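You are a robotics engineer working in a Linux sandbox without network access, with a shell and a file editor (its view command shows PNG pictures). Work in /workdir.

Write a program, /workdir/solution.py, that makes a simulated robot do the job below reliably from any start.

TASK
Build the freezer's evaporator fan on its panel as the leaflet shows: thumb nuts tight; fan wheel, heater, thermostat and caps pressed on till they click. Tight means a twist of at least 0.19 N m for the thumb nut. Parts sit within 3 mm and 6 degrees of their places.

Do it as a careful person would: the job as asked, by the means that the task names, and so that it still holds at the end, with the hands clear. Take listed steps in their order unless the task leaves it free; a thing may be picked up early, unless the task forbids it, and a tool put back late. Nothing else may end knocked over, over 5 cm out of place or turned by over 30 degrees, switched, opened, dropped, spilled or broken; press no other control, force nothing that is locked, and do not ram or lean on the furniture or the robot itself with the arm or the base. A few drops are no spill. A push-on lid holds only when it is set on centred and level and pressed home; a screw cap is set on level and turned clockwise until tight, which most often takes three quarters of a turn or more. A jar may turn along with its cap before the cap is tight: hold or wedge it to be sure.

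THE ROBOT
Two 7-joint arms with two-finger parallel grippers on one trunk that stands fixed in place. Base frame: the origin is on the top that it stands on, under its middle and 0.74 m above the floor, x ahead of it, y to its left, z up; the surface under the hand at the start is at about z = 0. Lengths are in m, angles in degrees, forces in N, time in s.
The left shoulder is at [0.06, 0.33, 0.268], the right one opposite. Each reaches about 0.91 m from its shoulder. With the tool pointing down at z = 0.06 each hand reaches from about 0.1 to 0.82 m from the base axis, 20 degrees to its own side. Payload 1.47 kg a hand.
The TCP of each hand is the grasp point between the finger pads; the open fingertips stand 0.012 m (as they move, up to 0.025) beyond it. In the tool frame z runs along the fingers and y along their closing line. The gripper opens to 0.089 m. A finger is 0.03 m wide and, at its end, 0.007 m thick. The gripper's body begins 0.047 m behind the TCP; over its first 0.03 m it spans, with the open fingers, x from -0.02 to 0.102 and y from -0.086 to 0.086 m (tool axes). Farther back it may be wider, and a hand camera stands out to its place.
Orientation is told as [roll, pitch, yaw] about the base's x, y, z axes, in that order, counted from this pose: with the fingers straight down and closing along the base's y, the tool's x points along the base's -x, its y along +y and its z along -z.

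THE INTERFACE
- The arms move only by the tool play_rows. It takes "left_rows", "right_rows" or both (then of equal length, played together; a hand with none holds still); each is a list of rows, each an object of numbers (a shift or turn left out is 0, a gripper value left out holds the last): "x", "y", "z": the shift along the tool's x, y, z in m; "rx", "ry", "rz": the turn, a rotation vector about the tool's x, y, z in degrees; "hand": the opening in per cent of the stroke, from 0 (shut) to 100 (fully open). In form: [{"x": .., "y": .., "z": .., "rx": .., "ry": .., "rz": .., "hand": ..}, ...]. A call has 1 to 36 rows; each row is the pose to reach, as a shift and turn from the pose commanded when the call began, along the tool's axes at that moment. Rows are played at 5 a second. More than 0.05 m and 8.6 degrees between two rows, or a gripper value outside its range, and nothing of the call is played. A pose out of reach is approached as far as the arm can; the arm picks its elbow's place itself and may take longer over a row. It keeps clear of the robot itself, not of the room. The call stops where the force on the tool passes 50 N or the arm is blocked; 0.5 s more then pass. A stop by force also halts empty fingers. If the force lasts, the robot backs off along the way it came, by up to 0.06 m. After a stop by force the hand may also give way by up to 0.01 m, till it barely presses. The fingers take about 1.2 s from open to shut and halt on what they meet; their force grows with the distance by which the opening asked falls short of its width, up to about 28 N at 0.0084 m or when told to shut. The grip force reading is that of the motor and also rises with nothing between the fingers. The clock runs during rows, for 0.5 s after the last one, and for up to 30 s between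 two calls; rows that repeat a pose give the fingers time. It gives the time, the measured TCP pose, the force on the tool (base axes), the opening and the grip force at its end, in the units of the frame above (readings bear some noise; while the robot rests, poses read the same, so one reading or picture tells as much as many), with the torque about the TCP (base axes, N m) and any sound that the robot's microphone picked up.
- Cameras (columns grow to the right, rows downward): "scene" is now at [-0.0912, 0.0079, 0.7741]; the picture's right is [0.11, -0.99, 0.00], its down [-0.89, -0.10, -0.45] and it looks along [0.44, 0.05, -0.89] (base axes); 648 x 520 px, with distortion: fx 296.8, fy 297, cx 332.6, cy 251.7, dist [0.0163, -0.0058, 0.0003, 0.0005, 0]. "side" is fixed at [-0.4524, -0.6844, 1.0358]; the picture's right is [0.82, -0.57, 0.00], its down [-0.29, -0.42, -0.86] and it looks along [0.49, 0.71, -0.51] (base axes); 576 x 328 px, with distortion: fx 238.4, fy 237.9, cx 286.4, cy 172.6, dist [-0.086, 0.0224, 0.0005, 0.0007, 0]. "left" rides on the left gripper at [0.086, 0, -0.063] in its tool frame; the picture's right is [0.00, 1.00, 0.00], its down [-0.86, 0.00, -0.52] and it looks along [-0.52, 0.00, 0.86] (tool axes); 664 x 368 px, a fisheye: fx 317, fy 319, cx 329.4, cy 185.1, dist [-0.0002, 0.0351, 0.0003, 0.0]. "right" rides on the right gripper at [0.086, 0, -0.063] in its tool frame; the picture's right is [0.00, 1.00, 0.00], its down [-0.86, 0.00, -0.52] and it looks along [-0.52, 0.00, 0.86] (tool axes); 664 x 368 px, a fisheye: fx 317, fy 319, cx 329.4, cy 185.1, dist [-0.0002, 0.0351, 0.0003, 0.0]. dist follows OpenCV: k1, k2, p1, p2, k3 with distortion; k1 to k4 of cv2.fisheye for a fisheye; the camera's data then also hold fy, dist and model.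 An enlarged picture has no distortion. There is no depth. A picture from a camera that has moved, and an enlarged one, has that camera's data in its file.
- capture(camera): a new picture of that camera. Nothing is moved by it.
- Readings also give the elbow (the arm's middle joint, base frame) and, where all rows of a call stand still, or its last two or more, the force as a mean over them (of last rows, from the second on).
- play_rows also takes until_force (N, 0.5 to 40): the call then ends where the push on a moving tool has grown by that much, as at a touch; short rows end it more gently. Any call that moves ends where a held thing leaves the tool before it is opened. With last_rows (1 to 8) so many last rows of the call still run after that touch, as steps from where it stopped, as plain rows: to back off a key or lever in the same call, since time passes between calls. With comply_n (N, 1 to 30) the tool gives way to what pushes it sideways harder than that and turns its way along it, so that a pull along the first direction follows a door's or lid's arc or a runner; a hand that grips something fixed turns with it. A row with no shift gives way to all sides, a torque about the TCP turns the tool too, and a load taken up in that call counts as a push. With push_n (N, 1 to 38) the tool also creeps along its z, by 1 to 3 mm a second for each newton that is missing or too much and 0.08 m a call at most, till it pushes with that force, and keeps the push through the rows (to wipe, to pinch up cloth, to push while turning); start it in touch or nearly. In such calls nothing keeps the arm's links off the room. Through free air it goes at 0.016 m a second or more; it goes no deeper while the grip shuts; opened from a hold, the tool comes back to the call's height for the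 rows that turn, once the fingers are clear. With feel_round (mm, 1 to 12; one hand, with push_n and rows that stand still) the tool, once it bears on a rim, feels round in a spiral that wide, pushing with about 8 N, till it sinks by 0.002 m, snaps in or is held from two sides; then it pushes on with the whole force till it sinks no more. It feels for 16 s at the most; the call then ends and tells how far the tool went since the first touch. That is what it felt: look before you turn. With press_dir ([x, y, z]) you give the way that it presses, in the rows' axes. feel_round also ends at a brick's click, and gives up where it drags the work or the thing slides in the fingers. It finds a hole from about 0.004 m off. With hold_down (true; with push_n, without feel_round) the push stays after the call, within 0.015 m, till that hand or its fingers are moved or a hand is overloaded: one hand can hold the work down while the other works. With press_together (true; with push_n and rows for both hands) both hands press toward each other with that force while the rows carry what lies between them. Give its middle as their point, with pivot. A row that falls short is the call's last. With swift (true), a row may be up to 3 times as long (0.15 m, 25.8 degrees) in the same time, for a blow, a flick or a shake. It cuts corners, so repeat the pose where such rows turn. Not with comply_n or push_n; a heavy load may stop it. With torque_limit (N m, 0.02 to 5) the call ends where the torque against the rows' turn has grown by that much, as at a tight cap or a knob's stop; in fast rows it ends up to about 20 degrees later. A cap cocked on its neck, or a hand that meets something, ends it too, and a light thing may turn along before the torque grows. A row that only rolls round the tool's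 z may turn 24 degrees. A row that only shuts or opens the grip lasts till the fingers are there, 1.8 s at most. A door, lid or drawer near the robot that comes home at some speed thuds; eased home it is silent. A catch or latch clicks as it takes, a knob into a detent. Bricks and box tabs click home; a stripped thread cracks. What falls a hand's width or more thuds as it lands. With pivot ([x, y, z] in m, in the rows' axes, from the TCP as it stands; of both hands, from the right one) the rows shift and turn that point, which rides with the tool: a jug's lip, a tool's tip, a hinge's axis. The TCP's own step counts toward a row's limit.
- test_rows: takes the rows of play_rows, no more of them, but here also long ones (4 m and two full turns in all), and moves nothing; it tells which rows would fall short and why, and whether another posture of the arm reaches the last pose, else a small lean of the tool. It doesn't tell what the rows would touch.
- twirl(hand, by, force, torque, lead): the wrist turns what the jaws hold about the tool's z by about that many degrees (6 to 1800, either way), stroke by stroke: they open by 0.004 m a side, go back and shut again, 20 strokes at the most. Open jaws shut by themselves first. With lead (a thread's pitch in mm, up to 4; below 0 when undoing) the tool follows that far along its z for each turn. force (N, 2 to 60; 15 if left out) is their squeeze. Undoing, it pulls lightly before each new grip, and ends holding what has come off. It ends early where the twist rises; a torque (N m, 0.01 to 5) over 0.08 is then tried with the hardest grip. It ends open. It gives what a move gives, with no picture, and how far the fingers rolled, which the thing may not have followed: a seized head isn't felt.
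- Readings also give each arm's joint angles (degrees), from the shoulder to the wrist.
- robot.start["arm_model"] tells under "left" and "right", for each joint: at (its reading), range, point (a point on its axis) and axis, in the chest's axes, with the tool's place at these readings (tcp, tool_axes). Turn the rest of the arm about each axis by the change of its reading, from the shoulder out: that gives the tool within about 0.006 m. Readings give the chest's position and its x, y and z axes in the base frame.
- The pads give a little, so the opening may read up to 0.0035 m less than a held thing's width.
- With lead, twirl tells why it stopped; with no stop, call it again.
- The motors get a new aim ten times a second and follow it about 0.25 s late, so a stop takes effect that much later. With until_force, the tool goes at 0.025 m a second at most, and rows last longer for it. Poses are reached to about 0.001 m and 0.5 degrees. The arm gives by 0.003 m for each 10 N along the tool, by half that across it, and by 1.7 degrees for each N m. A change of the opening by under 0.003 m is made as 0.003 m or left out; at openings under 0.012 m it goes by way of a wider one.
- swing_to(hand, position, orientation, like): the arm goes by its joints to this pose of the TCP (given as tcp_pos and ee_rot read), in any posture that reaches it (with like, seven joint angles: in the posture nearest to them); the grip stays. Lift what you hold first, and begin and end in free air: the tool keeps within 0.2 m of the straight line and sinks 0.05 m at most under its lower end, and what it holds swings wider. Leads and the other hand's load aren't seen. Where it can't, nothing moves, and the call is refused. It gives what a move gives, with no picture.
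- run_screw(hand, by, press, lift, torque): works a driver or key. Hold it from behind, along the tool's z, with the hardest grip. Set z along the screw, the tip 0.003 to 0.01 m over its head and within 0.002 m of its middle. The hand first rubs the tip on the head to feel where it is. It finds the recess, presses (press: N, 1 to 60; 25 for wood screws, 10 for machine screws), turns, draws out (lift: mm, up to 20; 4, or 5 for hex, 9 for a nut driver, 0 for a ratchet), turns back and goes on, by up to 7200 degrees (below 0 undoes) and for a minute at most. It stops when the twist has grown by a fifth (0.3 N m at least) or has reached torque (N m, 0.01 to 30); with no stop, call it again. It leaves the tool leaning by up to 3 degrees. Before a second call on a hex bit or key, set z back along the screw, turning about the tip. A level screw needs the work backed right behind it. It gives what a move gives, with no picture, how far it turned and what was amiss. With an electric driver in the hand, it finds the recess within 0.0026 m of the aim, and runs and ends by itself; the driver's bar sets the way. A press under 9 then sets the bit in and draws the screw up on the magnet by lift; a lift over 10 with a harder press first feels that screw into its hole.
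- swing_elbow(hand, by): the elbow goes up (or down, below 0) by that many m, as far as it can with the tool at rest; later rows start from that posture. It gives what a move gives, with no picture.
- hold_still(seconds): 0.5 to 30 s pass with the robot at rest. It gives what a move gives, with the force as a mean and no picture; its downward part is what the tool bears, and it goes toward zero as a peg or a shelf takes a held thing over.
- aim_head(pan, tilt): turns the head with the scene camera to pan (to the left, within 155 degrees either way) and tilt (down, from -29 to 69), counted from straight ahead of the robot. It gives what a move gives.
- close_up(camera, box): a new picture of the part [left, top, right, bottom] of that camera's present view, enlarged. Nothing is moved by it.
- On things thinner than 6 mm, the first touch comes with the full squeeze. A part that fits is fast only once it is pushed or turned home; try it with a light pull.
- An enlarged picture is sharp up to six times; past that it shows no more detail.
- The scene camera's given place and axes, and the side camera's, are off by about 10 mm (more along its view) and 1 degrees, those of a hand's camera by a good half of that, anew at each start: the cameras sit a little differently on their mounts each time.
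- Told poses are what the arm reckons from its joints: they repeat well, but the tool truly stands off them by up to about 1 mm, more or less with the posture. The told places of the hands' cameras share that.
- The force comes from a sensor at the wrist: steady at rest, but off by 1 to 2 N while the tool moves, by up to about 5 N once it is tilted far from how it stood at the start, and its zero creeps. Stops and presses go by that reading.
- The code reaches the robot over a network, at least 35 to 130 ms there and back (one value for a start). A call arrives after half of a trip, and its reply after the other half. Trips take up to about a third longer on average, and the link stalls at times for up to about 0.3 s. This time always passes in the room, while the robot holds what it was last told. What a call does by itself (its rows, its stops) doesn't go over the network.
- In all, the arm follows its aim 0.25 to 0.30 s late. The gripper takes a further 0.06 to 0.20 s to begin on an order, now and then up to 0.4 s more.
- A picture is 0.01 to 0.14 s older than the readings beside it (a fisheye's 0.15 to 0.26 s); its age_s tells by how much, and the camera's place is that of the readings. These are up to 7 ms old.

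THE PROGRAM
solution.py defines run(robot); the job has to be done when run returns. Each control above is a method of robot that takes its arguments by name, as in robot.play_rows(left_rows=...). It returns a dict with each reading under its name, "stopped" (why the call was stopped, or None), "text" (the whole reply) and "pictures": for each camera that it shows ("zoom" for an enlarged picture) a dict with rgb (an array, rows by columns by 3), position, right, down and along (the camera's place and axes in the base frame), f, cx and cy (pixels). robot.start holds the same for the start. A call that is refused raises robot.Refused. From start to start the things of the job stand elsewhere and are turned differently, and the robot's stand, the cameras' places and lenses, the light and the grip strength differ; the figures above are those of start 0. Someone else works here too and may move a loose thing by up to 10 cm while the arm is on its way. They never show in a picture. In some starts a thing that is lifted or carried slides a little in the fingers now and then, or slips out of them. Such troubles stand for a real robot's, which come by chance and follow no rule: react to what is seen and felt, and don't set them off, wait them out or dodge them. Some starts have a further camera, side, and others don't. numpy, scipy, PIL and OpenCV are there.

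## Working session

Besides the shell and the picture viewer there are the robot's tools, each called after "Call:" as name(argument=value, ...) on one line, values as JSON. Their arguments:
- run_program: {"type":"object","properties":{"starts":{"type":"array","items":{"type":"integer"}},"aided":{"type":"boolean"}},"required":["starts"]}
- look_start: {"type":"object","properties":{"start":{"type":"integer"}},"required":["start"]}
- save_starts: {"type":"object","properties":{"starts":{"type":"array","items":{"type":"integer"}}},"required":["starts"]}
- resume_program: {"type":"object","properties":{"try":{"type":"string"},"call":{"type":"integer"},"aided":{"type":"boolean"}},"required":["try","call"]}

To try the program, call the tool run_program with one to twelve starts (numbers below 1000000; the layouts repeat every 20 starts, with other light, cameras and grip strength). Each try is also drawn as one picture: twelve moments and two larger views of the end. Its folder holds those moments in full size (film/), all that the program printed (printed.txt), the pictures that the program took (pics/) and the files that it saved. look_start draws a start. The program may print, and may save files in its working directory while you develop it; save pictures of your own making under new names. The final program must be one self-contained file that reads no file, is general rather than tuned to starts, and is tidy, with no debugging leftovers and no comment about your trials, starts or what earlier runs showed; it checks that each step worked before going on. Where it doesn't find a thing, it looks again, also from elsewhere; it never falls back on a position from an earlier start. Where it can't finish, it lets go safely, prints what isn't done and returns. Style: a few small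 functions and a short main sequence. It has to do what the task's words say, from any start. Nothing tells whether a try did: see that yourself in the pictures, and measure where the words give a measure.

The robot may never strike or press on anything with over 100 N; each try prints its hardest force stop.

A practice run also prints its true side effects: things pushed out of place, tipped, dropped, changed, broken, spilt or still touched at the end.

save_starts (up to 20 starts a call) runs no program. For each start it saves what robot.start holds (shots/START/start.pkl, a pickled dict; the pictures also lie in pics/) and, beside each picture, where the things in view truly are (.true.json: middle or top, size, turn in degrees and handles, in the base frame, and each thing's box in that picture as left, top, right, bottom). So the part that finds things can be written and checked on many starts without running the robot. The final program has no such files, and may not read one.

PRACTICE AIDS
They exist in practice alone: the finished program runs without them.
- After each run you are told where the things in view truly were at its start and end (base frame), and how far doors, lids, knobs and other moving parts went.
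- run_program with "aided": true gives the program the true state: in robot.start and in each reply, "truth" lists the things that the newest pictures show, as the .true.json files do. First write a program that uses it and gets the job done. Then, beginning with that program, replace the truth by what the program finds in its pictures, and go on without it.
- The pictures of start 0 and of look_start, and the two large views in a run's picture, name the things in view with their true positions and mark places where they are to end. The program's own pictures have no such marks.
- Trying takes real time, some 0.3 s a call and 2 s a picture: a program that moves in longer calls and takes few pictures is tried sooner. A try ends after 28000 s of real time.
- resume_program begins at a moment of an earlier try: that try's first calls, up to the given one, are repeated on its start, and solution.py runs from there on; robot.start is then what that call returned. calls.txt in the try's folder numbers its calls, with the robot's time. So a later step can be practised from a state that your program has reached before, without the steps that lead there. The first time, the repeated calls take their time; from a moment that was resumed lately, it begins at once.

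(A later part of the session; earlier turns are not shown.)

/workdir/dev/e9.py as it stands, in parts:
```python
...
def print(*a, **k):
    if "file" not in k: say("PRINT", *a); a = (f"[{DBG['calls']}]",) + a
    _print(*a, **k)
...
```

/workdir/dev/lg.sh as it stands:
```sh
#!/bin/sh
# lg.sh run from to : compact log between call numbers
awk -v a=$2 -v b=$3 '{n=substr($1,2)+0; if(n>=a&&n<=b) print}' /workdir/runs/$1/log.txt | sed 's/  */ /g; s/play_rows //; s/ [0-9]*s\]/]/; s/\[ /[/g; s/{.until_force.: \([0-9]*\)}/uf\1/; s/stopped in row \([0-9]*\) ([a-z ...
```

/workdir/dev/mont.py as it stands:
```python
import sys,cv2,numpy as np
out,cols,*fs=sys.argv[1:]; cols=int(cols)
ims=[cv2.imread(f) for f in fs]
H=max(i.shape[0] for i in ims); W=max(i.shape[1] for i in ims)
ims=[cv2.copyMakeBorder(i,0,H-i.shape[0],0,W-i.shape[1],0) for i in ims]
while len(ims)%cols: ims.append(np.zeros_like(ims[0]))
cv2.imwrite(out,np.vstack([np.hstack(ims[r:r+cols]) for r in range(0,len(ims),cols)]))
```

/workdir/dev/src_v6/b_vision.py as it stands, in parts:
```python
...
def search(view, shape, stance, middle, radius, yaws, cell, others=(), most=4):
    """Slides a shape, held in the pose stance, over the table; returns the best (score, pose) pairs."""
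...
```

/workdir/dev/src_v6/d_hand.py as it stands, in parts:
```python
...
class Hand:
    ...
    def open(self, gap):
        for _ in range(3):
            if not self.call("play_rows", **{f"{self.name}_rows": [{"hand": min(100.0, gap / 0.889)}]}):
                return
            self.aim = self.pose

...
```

View /workdir/viz/a.png

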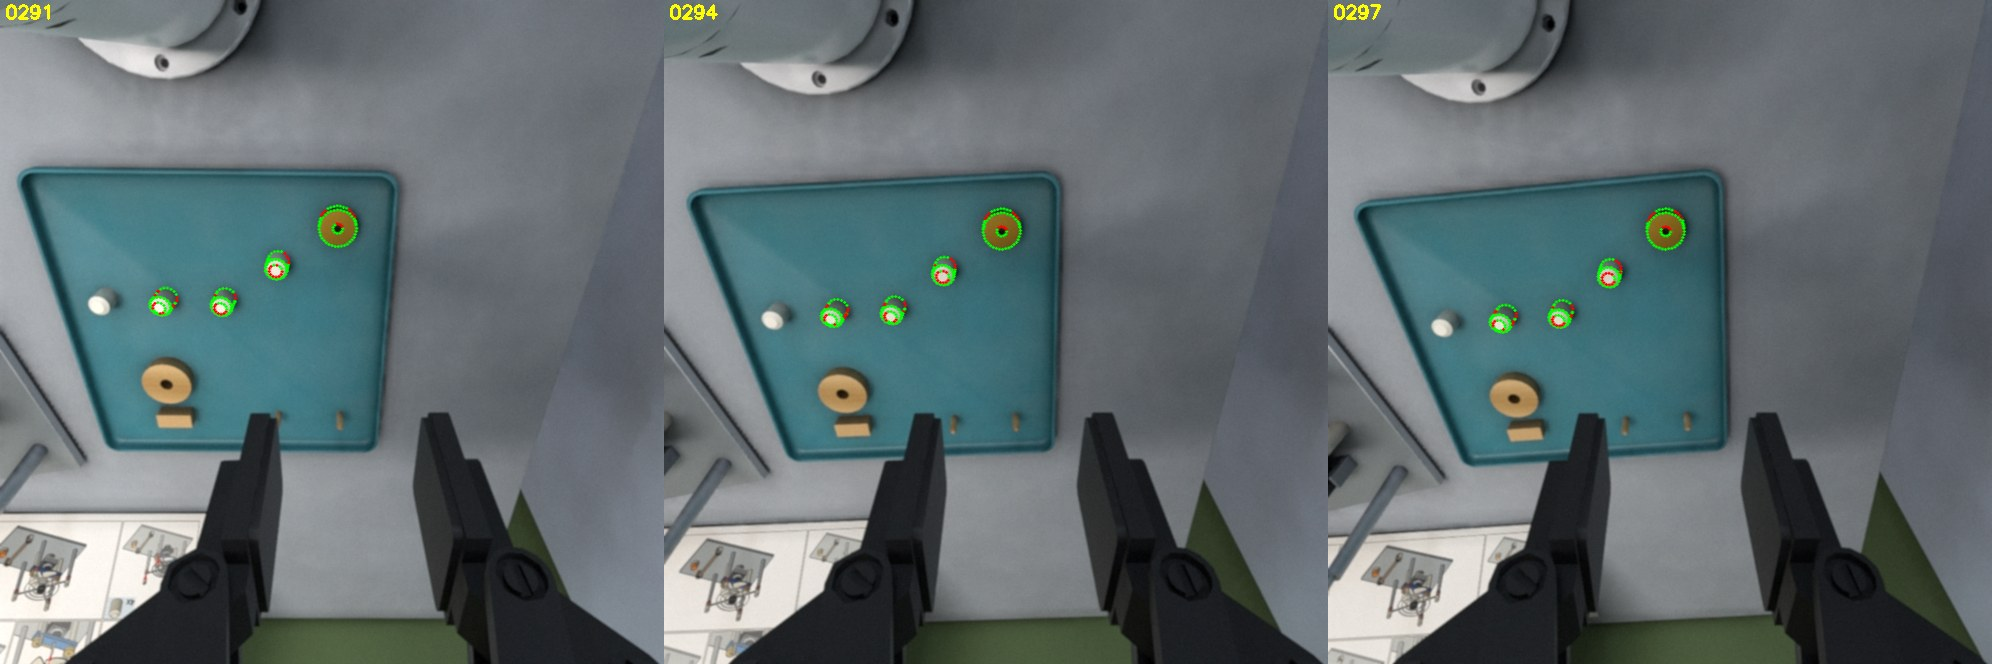

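```bash
cd /workdir; sh dev/lg.sh 034_start27 284 294 170 | grep -v "swing_to.*\[[-0-9]* -60 \|fit cap" | head -30; sh dev/lg.sh 034_start20 152 162 170 | grep -v "swing_to.*\[[-0-9]* -60 \|fit [cmst]" | head -30;  python3 dev/mont.py viz/a.png 3 $(ls runs/034_start27/v028[5-9].jpg runs/034_start27/v029[0-2].jpg runs/034_start20/v015[2-9].jpg | head -6)
```

```text
[284] swing_to [210.8 429.8 245. ] [0.0, -0.2, 11.6] F [-0.2, -1.1, 1.1] gap 36.1 [15 -35 -29 141 163 -71 8]
[285] CROWD 20
[287] [210.8 429.8 244.9] [0.1, -0.1, 11.6] F [-0.3, -1.3, 1.0] gap 36.1 
[288] [209.1 429.1 70.9] [0.0, 0.2, 18.3] F [-0.1, -1.3, 0.8] gap 36.1 
[289] fit thumb nut 1.00/280 [208.78 429.4 3.47 0.02 0.1 36.23] d [0.07 0.27 0.07 -0.01 0.1 2.93]
[290] uf6 [208.9 429.4 41.3] [0.2, 0.2, 20.2] F [0.0, -1.3, 1.1] gap 36.1 left hand out of reach, approached as far as the arm can: row 7 (row 7: the arm would meet the r
[291] [209.5 429.6 42.4] [0.1, 0.1, 20.7] F [0.3, -2.2, 5.9] gap 0.0 
[292] [209.4 429.5 42.3] [0.2, 0.2, 20.7] F [-0.3, -1.2, 1.3] gap 32.0 
[293] [209.2 429.3 66.5] [0.2, 0.2, 20.7] F [-0.1, -1.1, 0.9] gap 32.0 
[293] PRINT thumb nut: the fingers missed the part
[294] [209.1 429.1 156.3] [0.2, 0.1, 20.8] F [-0.2, -1.2, 0.9] gap 32.0 left hand out of reach, approached as far as the arm can: row 3 (row 3: the arm would meet the rob
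[152] CROWD 0
[154] [340.6 459.7 245.3] [-0.1, -0.2, -90.2] F [-0.3, 0.0, 0.0] gap 32.8 
[155] [340.2 459.5 74.1] [-0.1, -0.2, -90.2] F [-0.4, 0.0, 0.2] gap 32.8 
[156] fit bush 1.00/348 [340.74 459.31 3.67 -0.01 0.01 0. ] d [0.26 -0.3 0.62 -0.01 0.01 -0. ]
[157] uf6 [341.3 459.4 34.6] [-0.1, -0.2, -90.2] F [-0.3, 0.0, 0.2] gap 32.8 
[158] [341.2 459.4 34.5] [-0.1, -0.2, -90.2] F [-0.3, 0.1, 0.1] gap 22.0 
[159] fit bush 0.11/273 [340.31 454.07 3.44 -0.09 -0.03 0. ] d [-0.44 -5.25 -0.23 -0.08 -0.04 0. ]
[160] [341.2 459.4 34.5] [-0.1, -0.2, -90.2] F [-0.3, 0.0, 0.1] gap 29.9 
[161] [340.7 459.4 59.5] [-0.1, -0.2, -90.2] F [-0.1, 0.2, -0.1] gap 29.9 
[161] PRINT bush: the fingers missed the part
[162] [341.1 458.9 245.4] [-0.1, -0.2, -90.2] F [-0.2, 0.5, -0.2] gap 29.9 ls: cannot access 'runs/034_start27/v029[0-2].jpg': No such file or directory
```

View /workdir/viz/a.png

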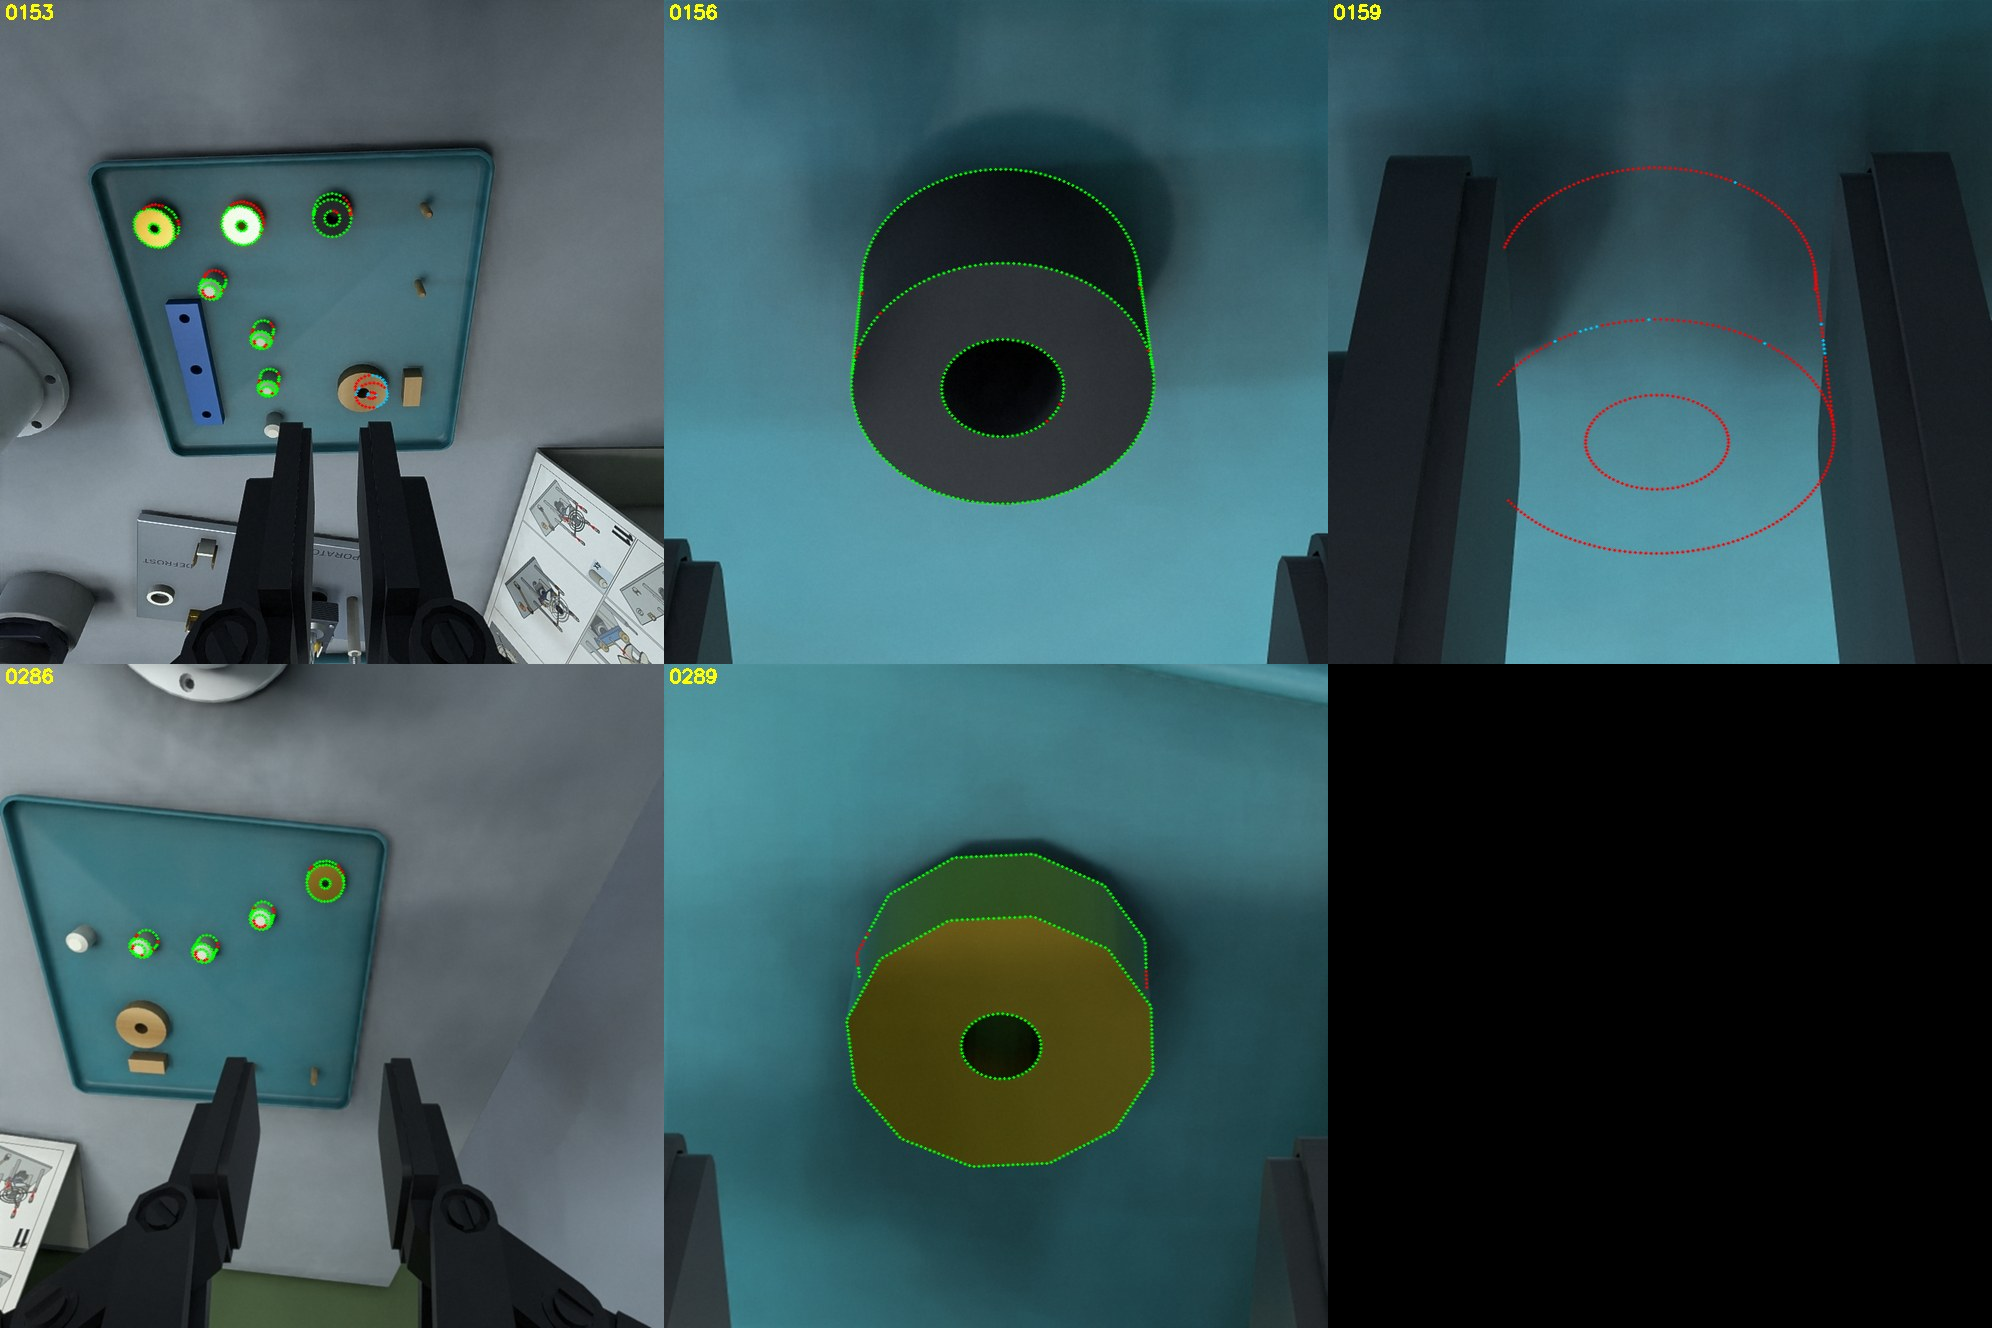

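```bash
cd /workdir; sh dev/lg.sh 034_start30 180 262 170 | grep -v "swing_to.*\[[-0-9]* -60 \|fit [cmbt]\|fit strap 0\.[0-4]" | head -90; sh dev/lg.sh 034_start35 380 398 170 | grep -v "swing_to.*\[[-0-9]* -60 \|fit [cmgt]" | head -30;  python3 dev/mont.py viz/a.png 3 $(ls runs/034_start30/v018[5-9].jpg runs/034_start30/v019*.jpg runs/034_start35/v038[2-9].jpg | head -9)
```

```text
[182] swing_to [272.1 293.1 245.2] [0.0, 0.0, -82.2] F [0.5, 0.1, 0.3] gap 29.6 [67 -30 -38 136 161 -70 -43]
[183] CROWD 42
[185] [272.1 293.2 245.1] [0.0, -0.1, -82.1] F [0.4, 0.1, 0.1] gap 33.6 
[186] [271.1 295.8 69.3] [0.0, 0.0, -82.1] F [0.1, 0.0, 0.2] gap 33.6 
[187] PRINT strap: the part is not where it was
[188] [270.8 295.5 245.3] [0.0, -0.1, -82.6] F [0.0, 0.0, 0.1] gap 33.6 
[189] SEEN strap lean 0 period 180 0.87@[301. 286. 3.]
[190] swing_to [300.7 285.7 245. ] [-0.2, 0.0, -84.2] F [0.3, 0.1, -0.1] gap 33.6 [77 -27 -48 130 159 -69 -45]
[191] CROWD 1008
[193] [300.6 285.7 245. ] [-0.1, -0.1, -84.2] F [0.2, 0.0, -0.1] gap 33.6 
[194] uf8 [300.8 288.1 65.3] [-1.7, -3.0, -84.2] F [0.1, 0.1, 0.2] gap 33.6 
[195] fit strap 0.50/295 [299.72 286.19 1.99 -1.21 3.81 95.82] d [0.39 1.81 3.58 0.09 0.01 -0.01]
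[195] fit strap 0.74/300 [299.87 287.49 4.13 -0.99 1.03 95.84] d [0.15 1.3 2.14 1.97 -1.51 0.01]
[195] fit strap 0.96/299 [300.04 285.37 3.58 0.19 0.13 95.83] d [0.17 -2.12 -0.55 1.29 0.25 -0.02]
[195] fit strap 0.96/299 [300.04 285.37 3.58 0.19 0.13 95.83] d [-0. -0. -0. -0. 0. 0.]
[196] uf6 [300.8 286.8 47.5] [-0.8, -1.4, -84.1] F [-0.1, 0.5, 1.0] gap 33.6 r6 TOUCH
[196] PRINT strap: the fingers did not get to the part
[197] [300.2 285. 244.7] [-0.8, -1.0, -84.1] F [0.3, 0.1, -0.3] gap 33.6 
[198] SEEN strap lean 0 period 180 0.90@[300. 284. -2.]
[199] swing_to [300.5 285.1 244.8] [-1.9, -3.1, -84.1] F [0.2, 0.1, 0.1] gap 33.6 [83 -32 -54 130 157 -71 -42]
[200] CROWD 2094
[202] [300.6 285.6 244.8] [-1.9, -3.1, -84.1] F [-0.1, 0.0, -0.1] gap 33.6 
[203] uf8 [301.2 287.9 64.8] [-2.0, -3.1, -84.0] F [0.1, -0.2, 0.2] gap 33.6 
[204] fit strap 0.54/295 [299.72 284.11 2.33 -1.18 3.82 96.12] d [0.22 0.54 4.18 0.05 0.01 0.33]
[204] fit strap 0.97/298 [299.91 285.66 3.66 0.25 0.27 95.9 ] d [0.19 1.55 1.33 3.19 -1.17 -0.27]
[204] fit strap 0.97/298 [299.91 285.66 3.67 0.24 0.26 95.9 ] d [0. 0. 0. 0. -0.01 0. ]
[204] fit strap 0.97/298 [299.91 285.66 3.67 0.24 0.26 95.9 ] d [0. 0. 0. 0. -0.01 0. ]
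[205] uf6 [300.6 286.4 47. ] [-0.8, -1.2, -84.3] F [0.1, -0.1, 0.6] gap 33.6 r6 TOUCH
[205] PRINT strap: the fingers did not get to the part
[206] [300.2 285.6 245.5] [-0.8, -0.8, -84.2] F [0.1, 0.1, -0.2] gap 33.6 
[207] SEEN strap lean 0 period 180 0.85@[300. 284. -1.]
[213] swing_to [239.9 520. 299.9] [0.1, 0.2, 179.8] F [0.3, 0.1, -0.2] gap 33.6 [-48 -44 1 142 1 82 -48]
[214] swing_to [300.1 285.4 244. ] [-1.8, -3.3, -84.1] F [-0.6, 0.2, 0.1] gap 88.7 [68 50 3 39 -2 94 -26]
[215] CROWD 2225
[217] [301. 285.5 245. ] [-1.8, -3.2, -84.2] F [-0.6, 0.1, 0.0] gap 32.8 
[218] uf8 [300.4 287.3 64.3] [-1.8, -3.2, -84.2] F [-0.5, 0.1, 0.0] gap 32.8 
[219] fit strap 0.56/297 [299.52 283.59 2.38 -1.29 3.76 95.58] d [0.66 0.4 4.32 0.07 0.01 0.11]
[219] fit strap 0.96/301 [299.7 285.21 3.67 0.12 0.07 95.41] d [0.18 1.63 1.29 3.27 -1.28 -0.21]
[219] fit strap 0.96/301 [299.71 285.22 3.67 0.11 0.05 95.41] d [0. 0. 0.01 0.01 -0.01 0. ]
[219] fit strap 0.96/301 [299.71 285.22 3.67 0.11 0.04 95.41] d [0. 0. 0.01 0.01 -0.02 0. ]
[220] uf6 [299.6 285.8 43.5] [-0.3, -0.6, -84.7] F [-0.5, 0.1, 0.1] gap 32.8 r7 TOUCH
[220] PRINT strap: the fingers did not get to the part
[221] [299.9 284.9 246.5] [-0.3, -0.5, -84.6] F [-0.3, 0.0, 0.0] gap 32.8 
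[222] SEEN strap lean 0 period 180 0.81@[299. 284. -0.]
[223] swing_to [239.9 -520.2 300.1] [-0.2, 0.1, 180.0] F [-0.3, 0.1, 0.0] gap 32.8 [-48 -44 1 141 1 82 -47]
[224] swing_to [298.8 295.7 244.9] [2.3, 2.8, 95.5] F [0.1, 0.0, 0.0] gap 33.6 [12 -47 -5 152 -1 77 -76]
[225] CROWD 3248
[226] SEEN thumb nut lean 0 period 30 0.98@[307. 418. 4.]
[227] [299.2 295.8 244.9] [2.3, 3.2, 95.4] F [0.3, 0.1, 0.0] gap 33.6 
[228] uf8 [300.4 296. 68. ] [2.5, -1.9, 96.0] F [0.2, -0.1, 0.1] gap 33.6 
[229] fit strap 0.73/295 [299.47 286.4 3.66 3.54 0.74 95.92] d [0.7 -1.85 2.93 -0.1 -0.01 -0.18]
[229] fit strap 0.96/297 [299.85 285.96 3.89 0.17 0.13 96.02] d [0.38 -0.44 0.22 -1.59 -2.59 0.07]
[229] fit strap 0.96/297 [299.86 285.96 3.89 0.14 0.1 96.02] d [0. -0. 0. 0. -0.03 -0. ]
[229] fit strap 0.96/297 [299.86 285.96 3.89 0.15 0.1 96.02] d [0. -0. 0. 0. -0.03 -0. ]
[230] uf6 [300.4 296. 43.6] [0.8, -0.8, 96.0] F [0.1, 0.0, 0.0] gap 33.6 r7 TOUCH
[230] PRINT strap: the fingers did not get to the part
[231] [299.2 297.7 245.6] [0.7, -0.8, 96.1] F [0.1, 0.0, -0.3] gap 33.6 
[232] SEEN strap lean 0 period 180 0.79@[300. 287. 0.]
[232] SEEN cap lean 0 period 0 0.83@[335. 289. 4.]
[233] swing_to [301.4 275.9 245.2] [0.3, -2.0, 96.1] F [0.1, 0.1, 0.0] gap 33.6 [10 -46 3 152 0 76 -72]
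[234] CROWD 3495
[236] [301.7 276.7 245.1] [0.3, -1.9, 96.1] F [0.2, 0.0, -0.2] gap 33.6 
[237] uf8 [300.1 274.5 66.6] [0.3, -1.9, 96.1] F [0.3, 0.0, -0.2] gap 33.6 
[238] fit strap 0.79/295 [299.44 286.63 4.05 1.9 -1.23 95.95] d [0.17 -0.06 3.79 -0.08 -0.01 -0.02]
[238] fit strap 0.98/294 [299.57 285.93 3.92 0. -0.08 95.98] d [0.12 -0.7 -0.13 -1.89 -0.57 0.02]
[238] fit strap 0.98/294 [299.57 285.93 3.92 -0. -0.08 95.98] d [0. -0. 0. -0. -0. -0.]
[238] fit strap 0.98/294 [299.57 285.93 3.92 -0. -0.08 95.98] d [0. -0. 0. -0. -0. 0.]
[239] uf6 [300.7 275.1 37.6] [0.1, -0.3, 96.1] F [0.3, 0.0, -0.2] gap 33.6 r8 TOUCH
[239] PRINT strap: the fingers did not get to the part
[240] [299.9 276. 245.5] [0.0, -0.3, 96.1] F [0.4, 0.2, -0.3] gap 33.6 
[241] SEEN strap lean 0 period 180 0.70@[300. 286. 4.]
[242] swing_to [301.1 276. 245.2] [0.1, 0.2, 96.1] F [0.2, -0.1, -0.1] gap 33.6 [12 -47 0 152 0 75 -72]
[243] CROWD 5093
[245] [301. 276. 245.2] [0.1, 0.2, 96.1] F [0.2, 0.0, -0.1] gap 33.6 
[246] uf8 [300.6 275.4 70.2] [0.1, 0.2, 96.1] F [0.3, -0.1, 0.0] gap 33.6 
[247] fit strap 0.98/291 [299.47 285.63 3.58 -0.01 -0. 96.02] d [-0.45 -0.08 0.23 0. -0. -0.03]
[247] fit strap 0.99/289 [299.52 285.63 3.58 -0.28 -0.3 96.01] d [0.05 0. 0. 0.04 -0.36 -0.01]
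[247] fit strap 0.99/289 [299.52 285.63 3.58 -0.28 -0.3 96.01] d [0.05 0. 0. 0.04 -0.36 -0.01]
[247] fit strap 0.99/289 [299.52 285.63 3.58 -0.28 -0.3 96.01] d [0.05 0. 0. 0.04 -0.36 -0. ]
[248] uf6 [300.4 275.2 35.7] [0.1, 0.2, 96.1] F [0.2, 0.2, -0.2] gap 33.6 r9 TOUCH
[248] PRINT strap: the fingers did not get to the part
[249] [300.6 275.3 245.4] [0.0, 0.2, 96.1] F [0.2, -0.1, -0.1] gap 33.6 
[250] SEEN strap lean 0 period 180 0.66@[300. 286. 4.]
[250] SEEN cap lean 0 period 0 0.83@[341. 296. 4.]
[251] swing_to [240.2 520.2 300.1] [0.0, -0.1, -179.9] F [0.2, 0.0, -0.2] gap 33.6 [-48 -43 1 141 1 82 -47]
[252] swing_to [301.2 275.2 245.6] [-0.3, 0.1, -84.1] F [-0.3, 0.1, 0.1] gap 32.8 [67 39 2 58 -1 82 -27]
[253] CROWD 5913
[255] [300.9 276.1 245.4] [-0.2, 0.1, -84.1] F [-0.4, 0.1, 0.2] gap 32.8 
[256] uf8 [299.7 277.1 66.4] [0.0, -2.8, -84.6] F [-0.7, 0.1, 0.0] gap 32.8 
[257] fit strap 0.67/295 [300.2 284.39 3.34 -2.05 1.93 95.32] d [1.72 0.02 3.57 0.09 0.01 -0.06]
[380] SEATED thermostat [-0.09 -0.3 0.72 0.04 0.17 0. ] tool [0.31 0.1 -0.72]
[381] [166.4 -19.4 245.8] [0.2, 0.3, -50.6] F [0.2, 0.4, -0.8] gap 29.2 
[381] ===== 10 heater
[382] swing_to [417.4 -382.1 245. ] [0.1, -0.1, 179.6] F [0.5, 0.1, -0.6] gap 29.2 [-8 -22 0 136 0 66 -8]
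[383] CROWD 146
[384] SEEN guard lean 0 period 90 0.68@[428. -243. 6.]
[385] [417.4 -381.2 245.3] [0.0, -0.1, -180.0] F [0.4, 0.2, -0.3] gap 21.2 
[386] uf8 [418.1 -381.7 70.2] [0.0, -0.1, 179.5] F [-0.2, 0.3, -0.7] gap 21.2 
[387] fit heater 0.81/268 [417.84 -381.05 10.61 -0. -0. 89.94] d [-0.15 1.1 0.3 0. 0. 0.37]
[388] uf6 [418.5 -381.1 32.4] [-0.1, -0.2, -180.0] F [0.4, 0.1, 0.5] gap 21.2 r9 TOUCH
[388] PRINT heater: the fingers did not get to the part
[389] [417.9 -380.6 244.5] [0.0, -0.1, -180.0] F [0.2, 0.2, -0.5] gap 21.2 
[390] SEEN heater lean 0 period 180 0.74@[418. -381. 10.] 0.74@[418. -381. 10.]
[391] swing_to [418. -380.5 244.7] [0.0, -0.2, -180.0] F [0.0, 0.0, -0.3] gap 21.2 [-7 -21 -1 135 0 66 -8]
[392] CROWD 767
[394] [418. -380.6 244.7] [0.0, -0.2, -180.0] F [0.0, 0.2, -0.5] gap 21.2 
[395] uf8 [418.8 -380.4 67. ] [0.1, -2.0, -180.0] F [0.1, 0.0, -0.1] gap 21.2 
[396] fit heater 0.69/268 [416.98 -381.02 8.1 1.68 1.58 89.86] d [0.25 -0. 1.1 -0. -0.05 -0.16]
[396] fit heater 0.81/271 [418.06 -380.91 11.06 0.04 -0.06 89.95] d [1.08 0.11 2.96 -0.01 -2.09 0.07]
[396] fit heater 0.81/271 [418.07 -380.91 11.08 0.03 -0.07 89.95] d [0.01 0. 0.02 0. -0.01 0. ]
[396] fit heater 0.81/271 [418.07 -380.91 11.08 0.03 -0.07 89.95] d [0.01 0. 0.02 0. -0.01 0. ]
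[397] uf6 [418.3 -381.1 31.8] [-0.3, -0.2, -180.0] F [-0.3, 0.0, 2.1] gap 21.2 
[398] [418.5 -381. 31.4] [-0.3, -0.2, -179.9] F [1.1, 0.6, 1.6] gap 12.4 
```

View /workdir/viz/a.png

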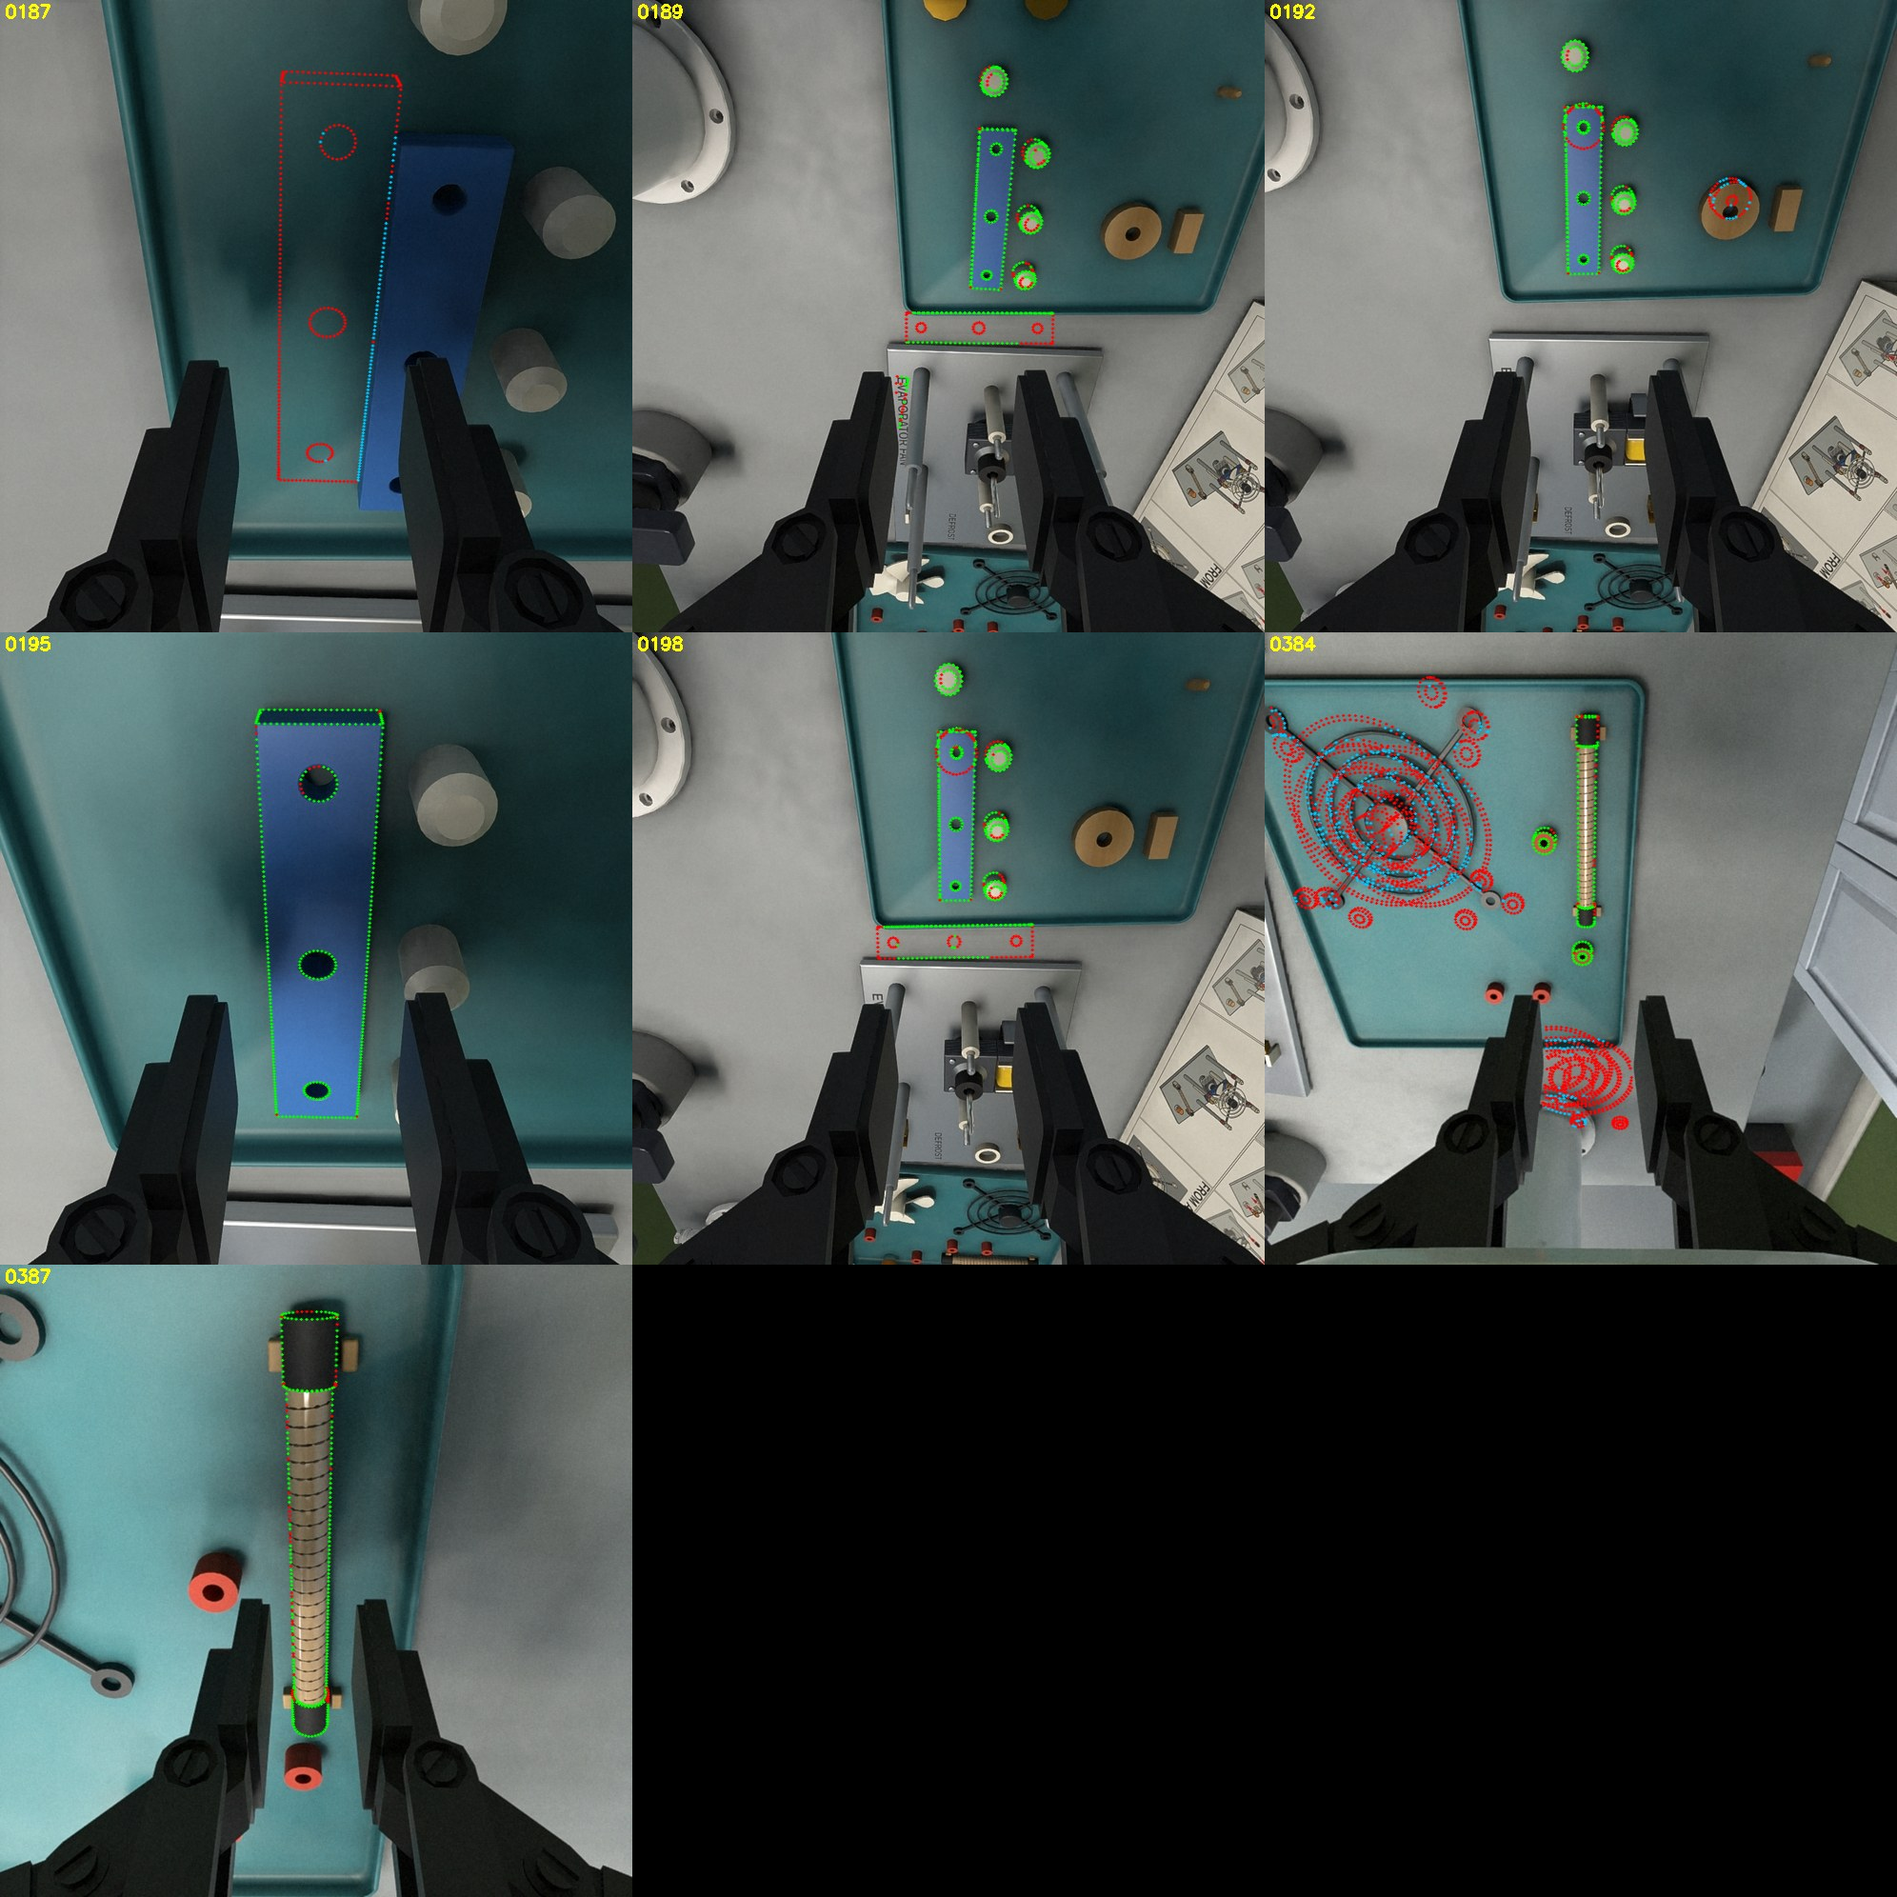

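```bash
cd /workdir; sh dev/lg.sh 034_start25 585 596 190 | grep -v "swing_to.*\[[-0-9]* -60 " | head -30; sh dev/lg.sh 034_start25 646 656 190 | grep -v "swing_to.*\[[-0-9]* -60 " | head -30; sh dev/lg.sh 034_start32 545 555 190 | grep -v "swing_to.*\[[-0-9]* -60 " | head -30; python3 - <<'EOF'
import glob,re,collections
d=collections.defaultdict(list)
for f in glob.glob('runs/034_*/log.txt')+glob.glob('runs/030_*/log.txt'):
    first=False
    for l in open(f):
        m=re.search(r'===== (\d+) (.*)',l)
        if m: name=m[2]; first=True
        m=re.search(r'CROWD (\d+)',l)
        if m and first: d[name].append(int(m[1])); first=False
for k,v in d.items(): print(k,sorted(v)[-10:])
EOF
```

```text
[590] swing_to [351.2 4.8 244.7] [0.2, 0.3, 149.0] F [-0.1, 0.1, -0.3] gap 13.5 [46 -5 3 120 0 66 80]
[591] CROWD 0
[592] fit grommet 0.20/285 [351.94 5.65 169.7 0.84 -0.46 133.99] d [0.24 0.7 -0.36 0.75 0.73 -0. ]
[593] fit grommet 0.27/263 [355.98 2.43 164.26 1.27 -0.28 133.99] d [4.28 -2.52 -5.79 0.75 1.09 -0. ]
[594] [351.9 5. 245.1] [0.2, 0.0, 149.0] F [0.0, -0.1, -0.1] gap 0.0 
[594] PRINT grommet: the part slipped out of the fingers
[596] swing_to [239.5 -519.5 300. ] [-0.1, -0.1, 179.8] F [-0.1, 0.1, -0.1] gap 0.0 [-48 -44 1 141 1 82 -47]
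[650] swing_to [351.3 6. 245.3] [0.1, 0.3, 148.8] F [0.0, 0.1, 0.0] gap 14.1 [44 -5 5 120 0 65 80]
[651] CROWD 0
[652] fit grommet 0.18/284 [352. 6.66 169.58 0.71 -0.4 133.9 ] d [0.34 0.75 -0.63 0.61 0.55 -0. ]
[653] fit grommet 0.26/278 [352.93 3.73 179.25 0.61 0.49 133.9 ] d [1.26 -2.19 9.04 -0.06 0.76 -0. ]
[654] [351.6 5.5 245.3] [0.1, 0.3, 148.8] F [-0.2, 0.0, -0.1] gap 0.0 
[654] PRINT grommet: the part slipped out of the fingers
[656] swing_to [239.7 -519.8 300.2] [-0.2, 0.2, 179.8] F [-0.2, 0.4, -0.1] gap 0.0 [-48 -44 1 141 1 82 -47]
[545] [297.8 -380.6 30.7] [-0.2, -0.1, 90.0] F [0.5, 0.2, 0.6] gap 14.4 
[546] fit grommet 0.90/232 [297.85 -380.21 4.72 -0.32 0.05 -0. ] d [0.08 -0.14 0.85 -0.31 0.06 -0. ]
[547] uf9 [297.3 -380.4 50.5] [-0.2, -0.1, 90.0] F [1.0, 0.5, 0.3] gap 14.4 
[548] [298.2 -380. 244.7] [-0.3, -0.1, 90.0] F [0.8, 0.4, 0.6] gap 13.6 heard: thud r6 the held thing the tool
[549] swing_to [360. 27.7 244.3] [-0.2, -0.5, 172.8] F [0.6, 0.4, 0.5] gap 13.6 [69 -1 -20 115 0 66 57]
[550] CROWD 10
[551] fit grommet 0.07/216 [359.54 27.61 218.09 0.34 0.35 82.8 ] d [0.1 -0.22 -0.23 0.06 0.36 0. ]
[552] fit grommet 0.34/247 [351.58 29.03 228.6 8.14 7.14 82.62] d [-7.86 1.21 10.28 1.31 9.74 0.04]
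[553] [360.2 27.2 244.3] [-0.2, -0.5, 173.0] F [0.8, 0.5, 0.4] gap 0.0 
[553] PRINT grommet: the part slipped out of the fingers
[555] swing_to [239.9 -520. 299.2] [0.1, 0.1, -179.9] F [0.7, 0.1, 0.3] gap 0.0 [-48 -44 1 142 1 82 -47]
spacer [0, 0, 0, 0, 0, 0, 0, 0, 0, 0]
bush [0, 0, 1, 1, 1, 1, 1, 1, 1, 1]
motor [0, 0, 0, 0, 0, 0, 0, 0, 0, 0]
strap [30, 32, 34, 34, 35, 36, 37, 41, 42, 56]
thumb nut [16, 19, 20, 20, 20, 20, 21, 23, 25, 27]
fan wheel [0, 0, 0, 0, 0, 0, 0, 0, 0, 0]
thermostat [0, 0, 0, 2, 6, 6, 9, 10, 11, 20]
heater [27, 28, 30, 31, 33, 35, 37, 41, 45, 146]
grommet [1, 2, 5, 5, 5, 7, 14, 29, 35, 35]
guard [0, 0, 0, 0, 0, 0, 0, 0, 0, 0]
cap [0, 0, 1, 1, 1, 1, 3, 4, 6, 11]
```

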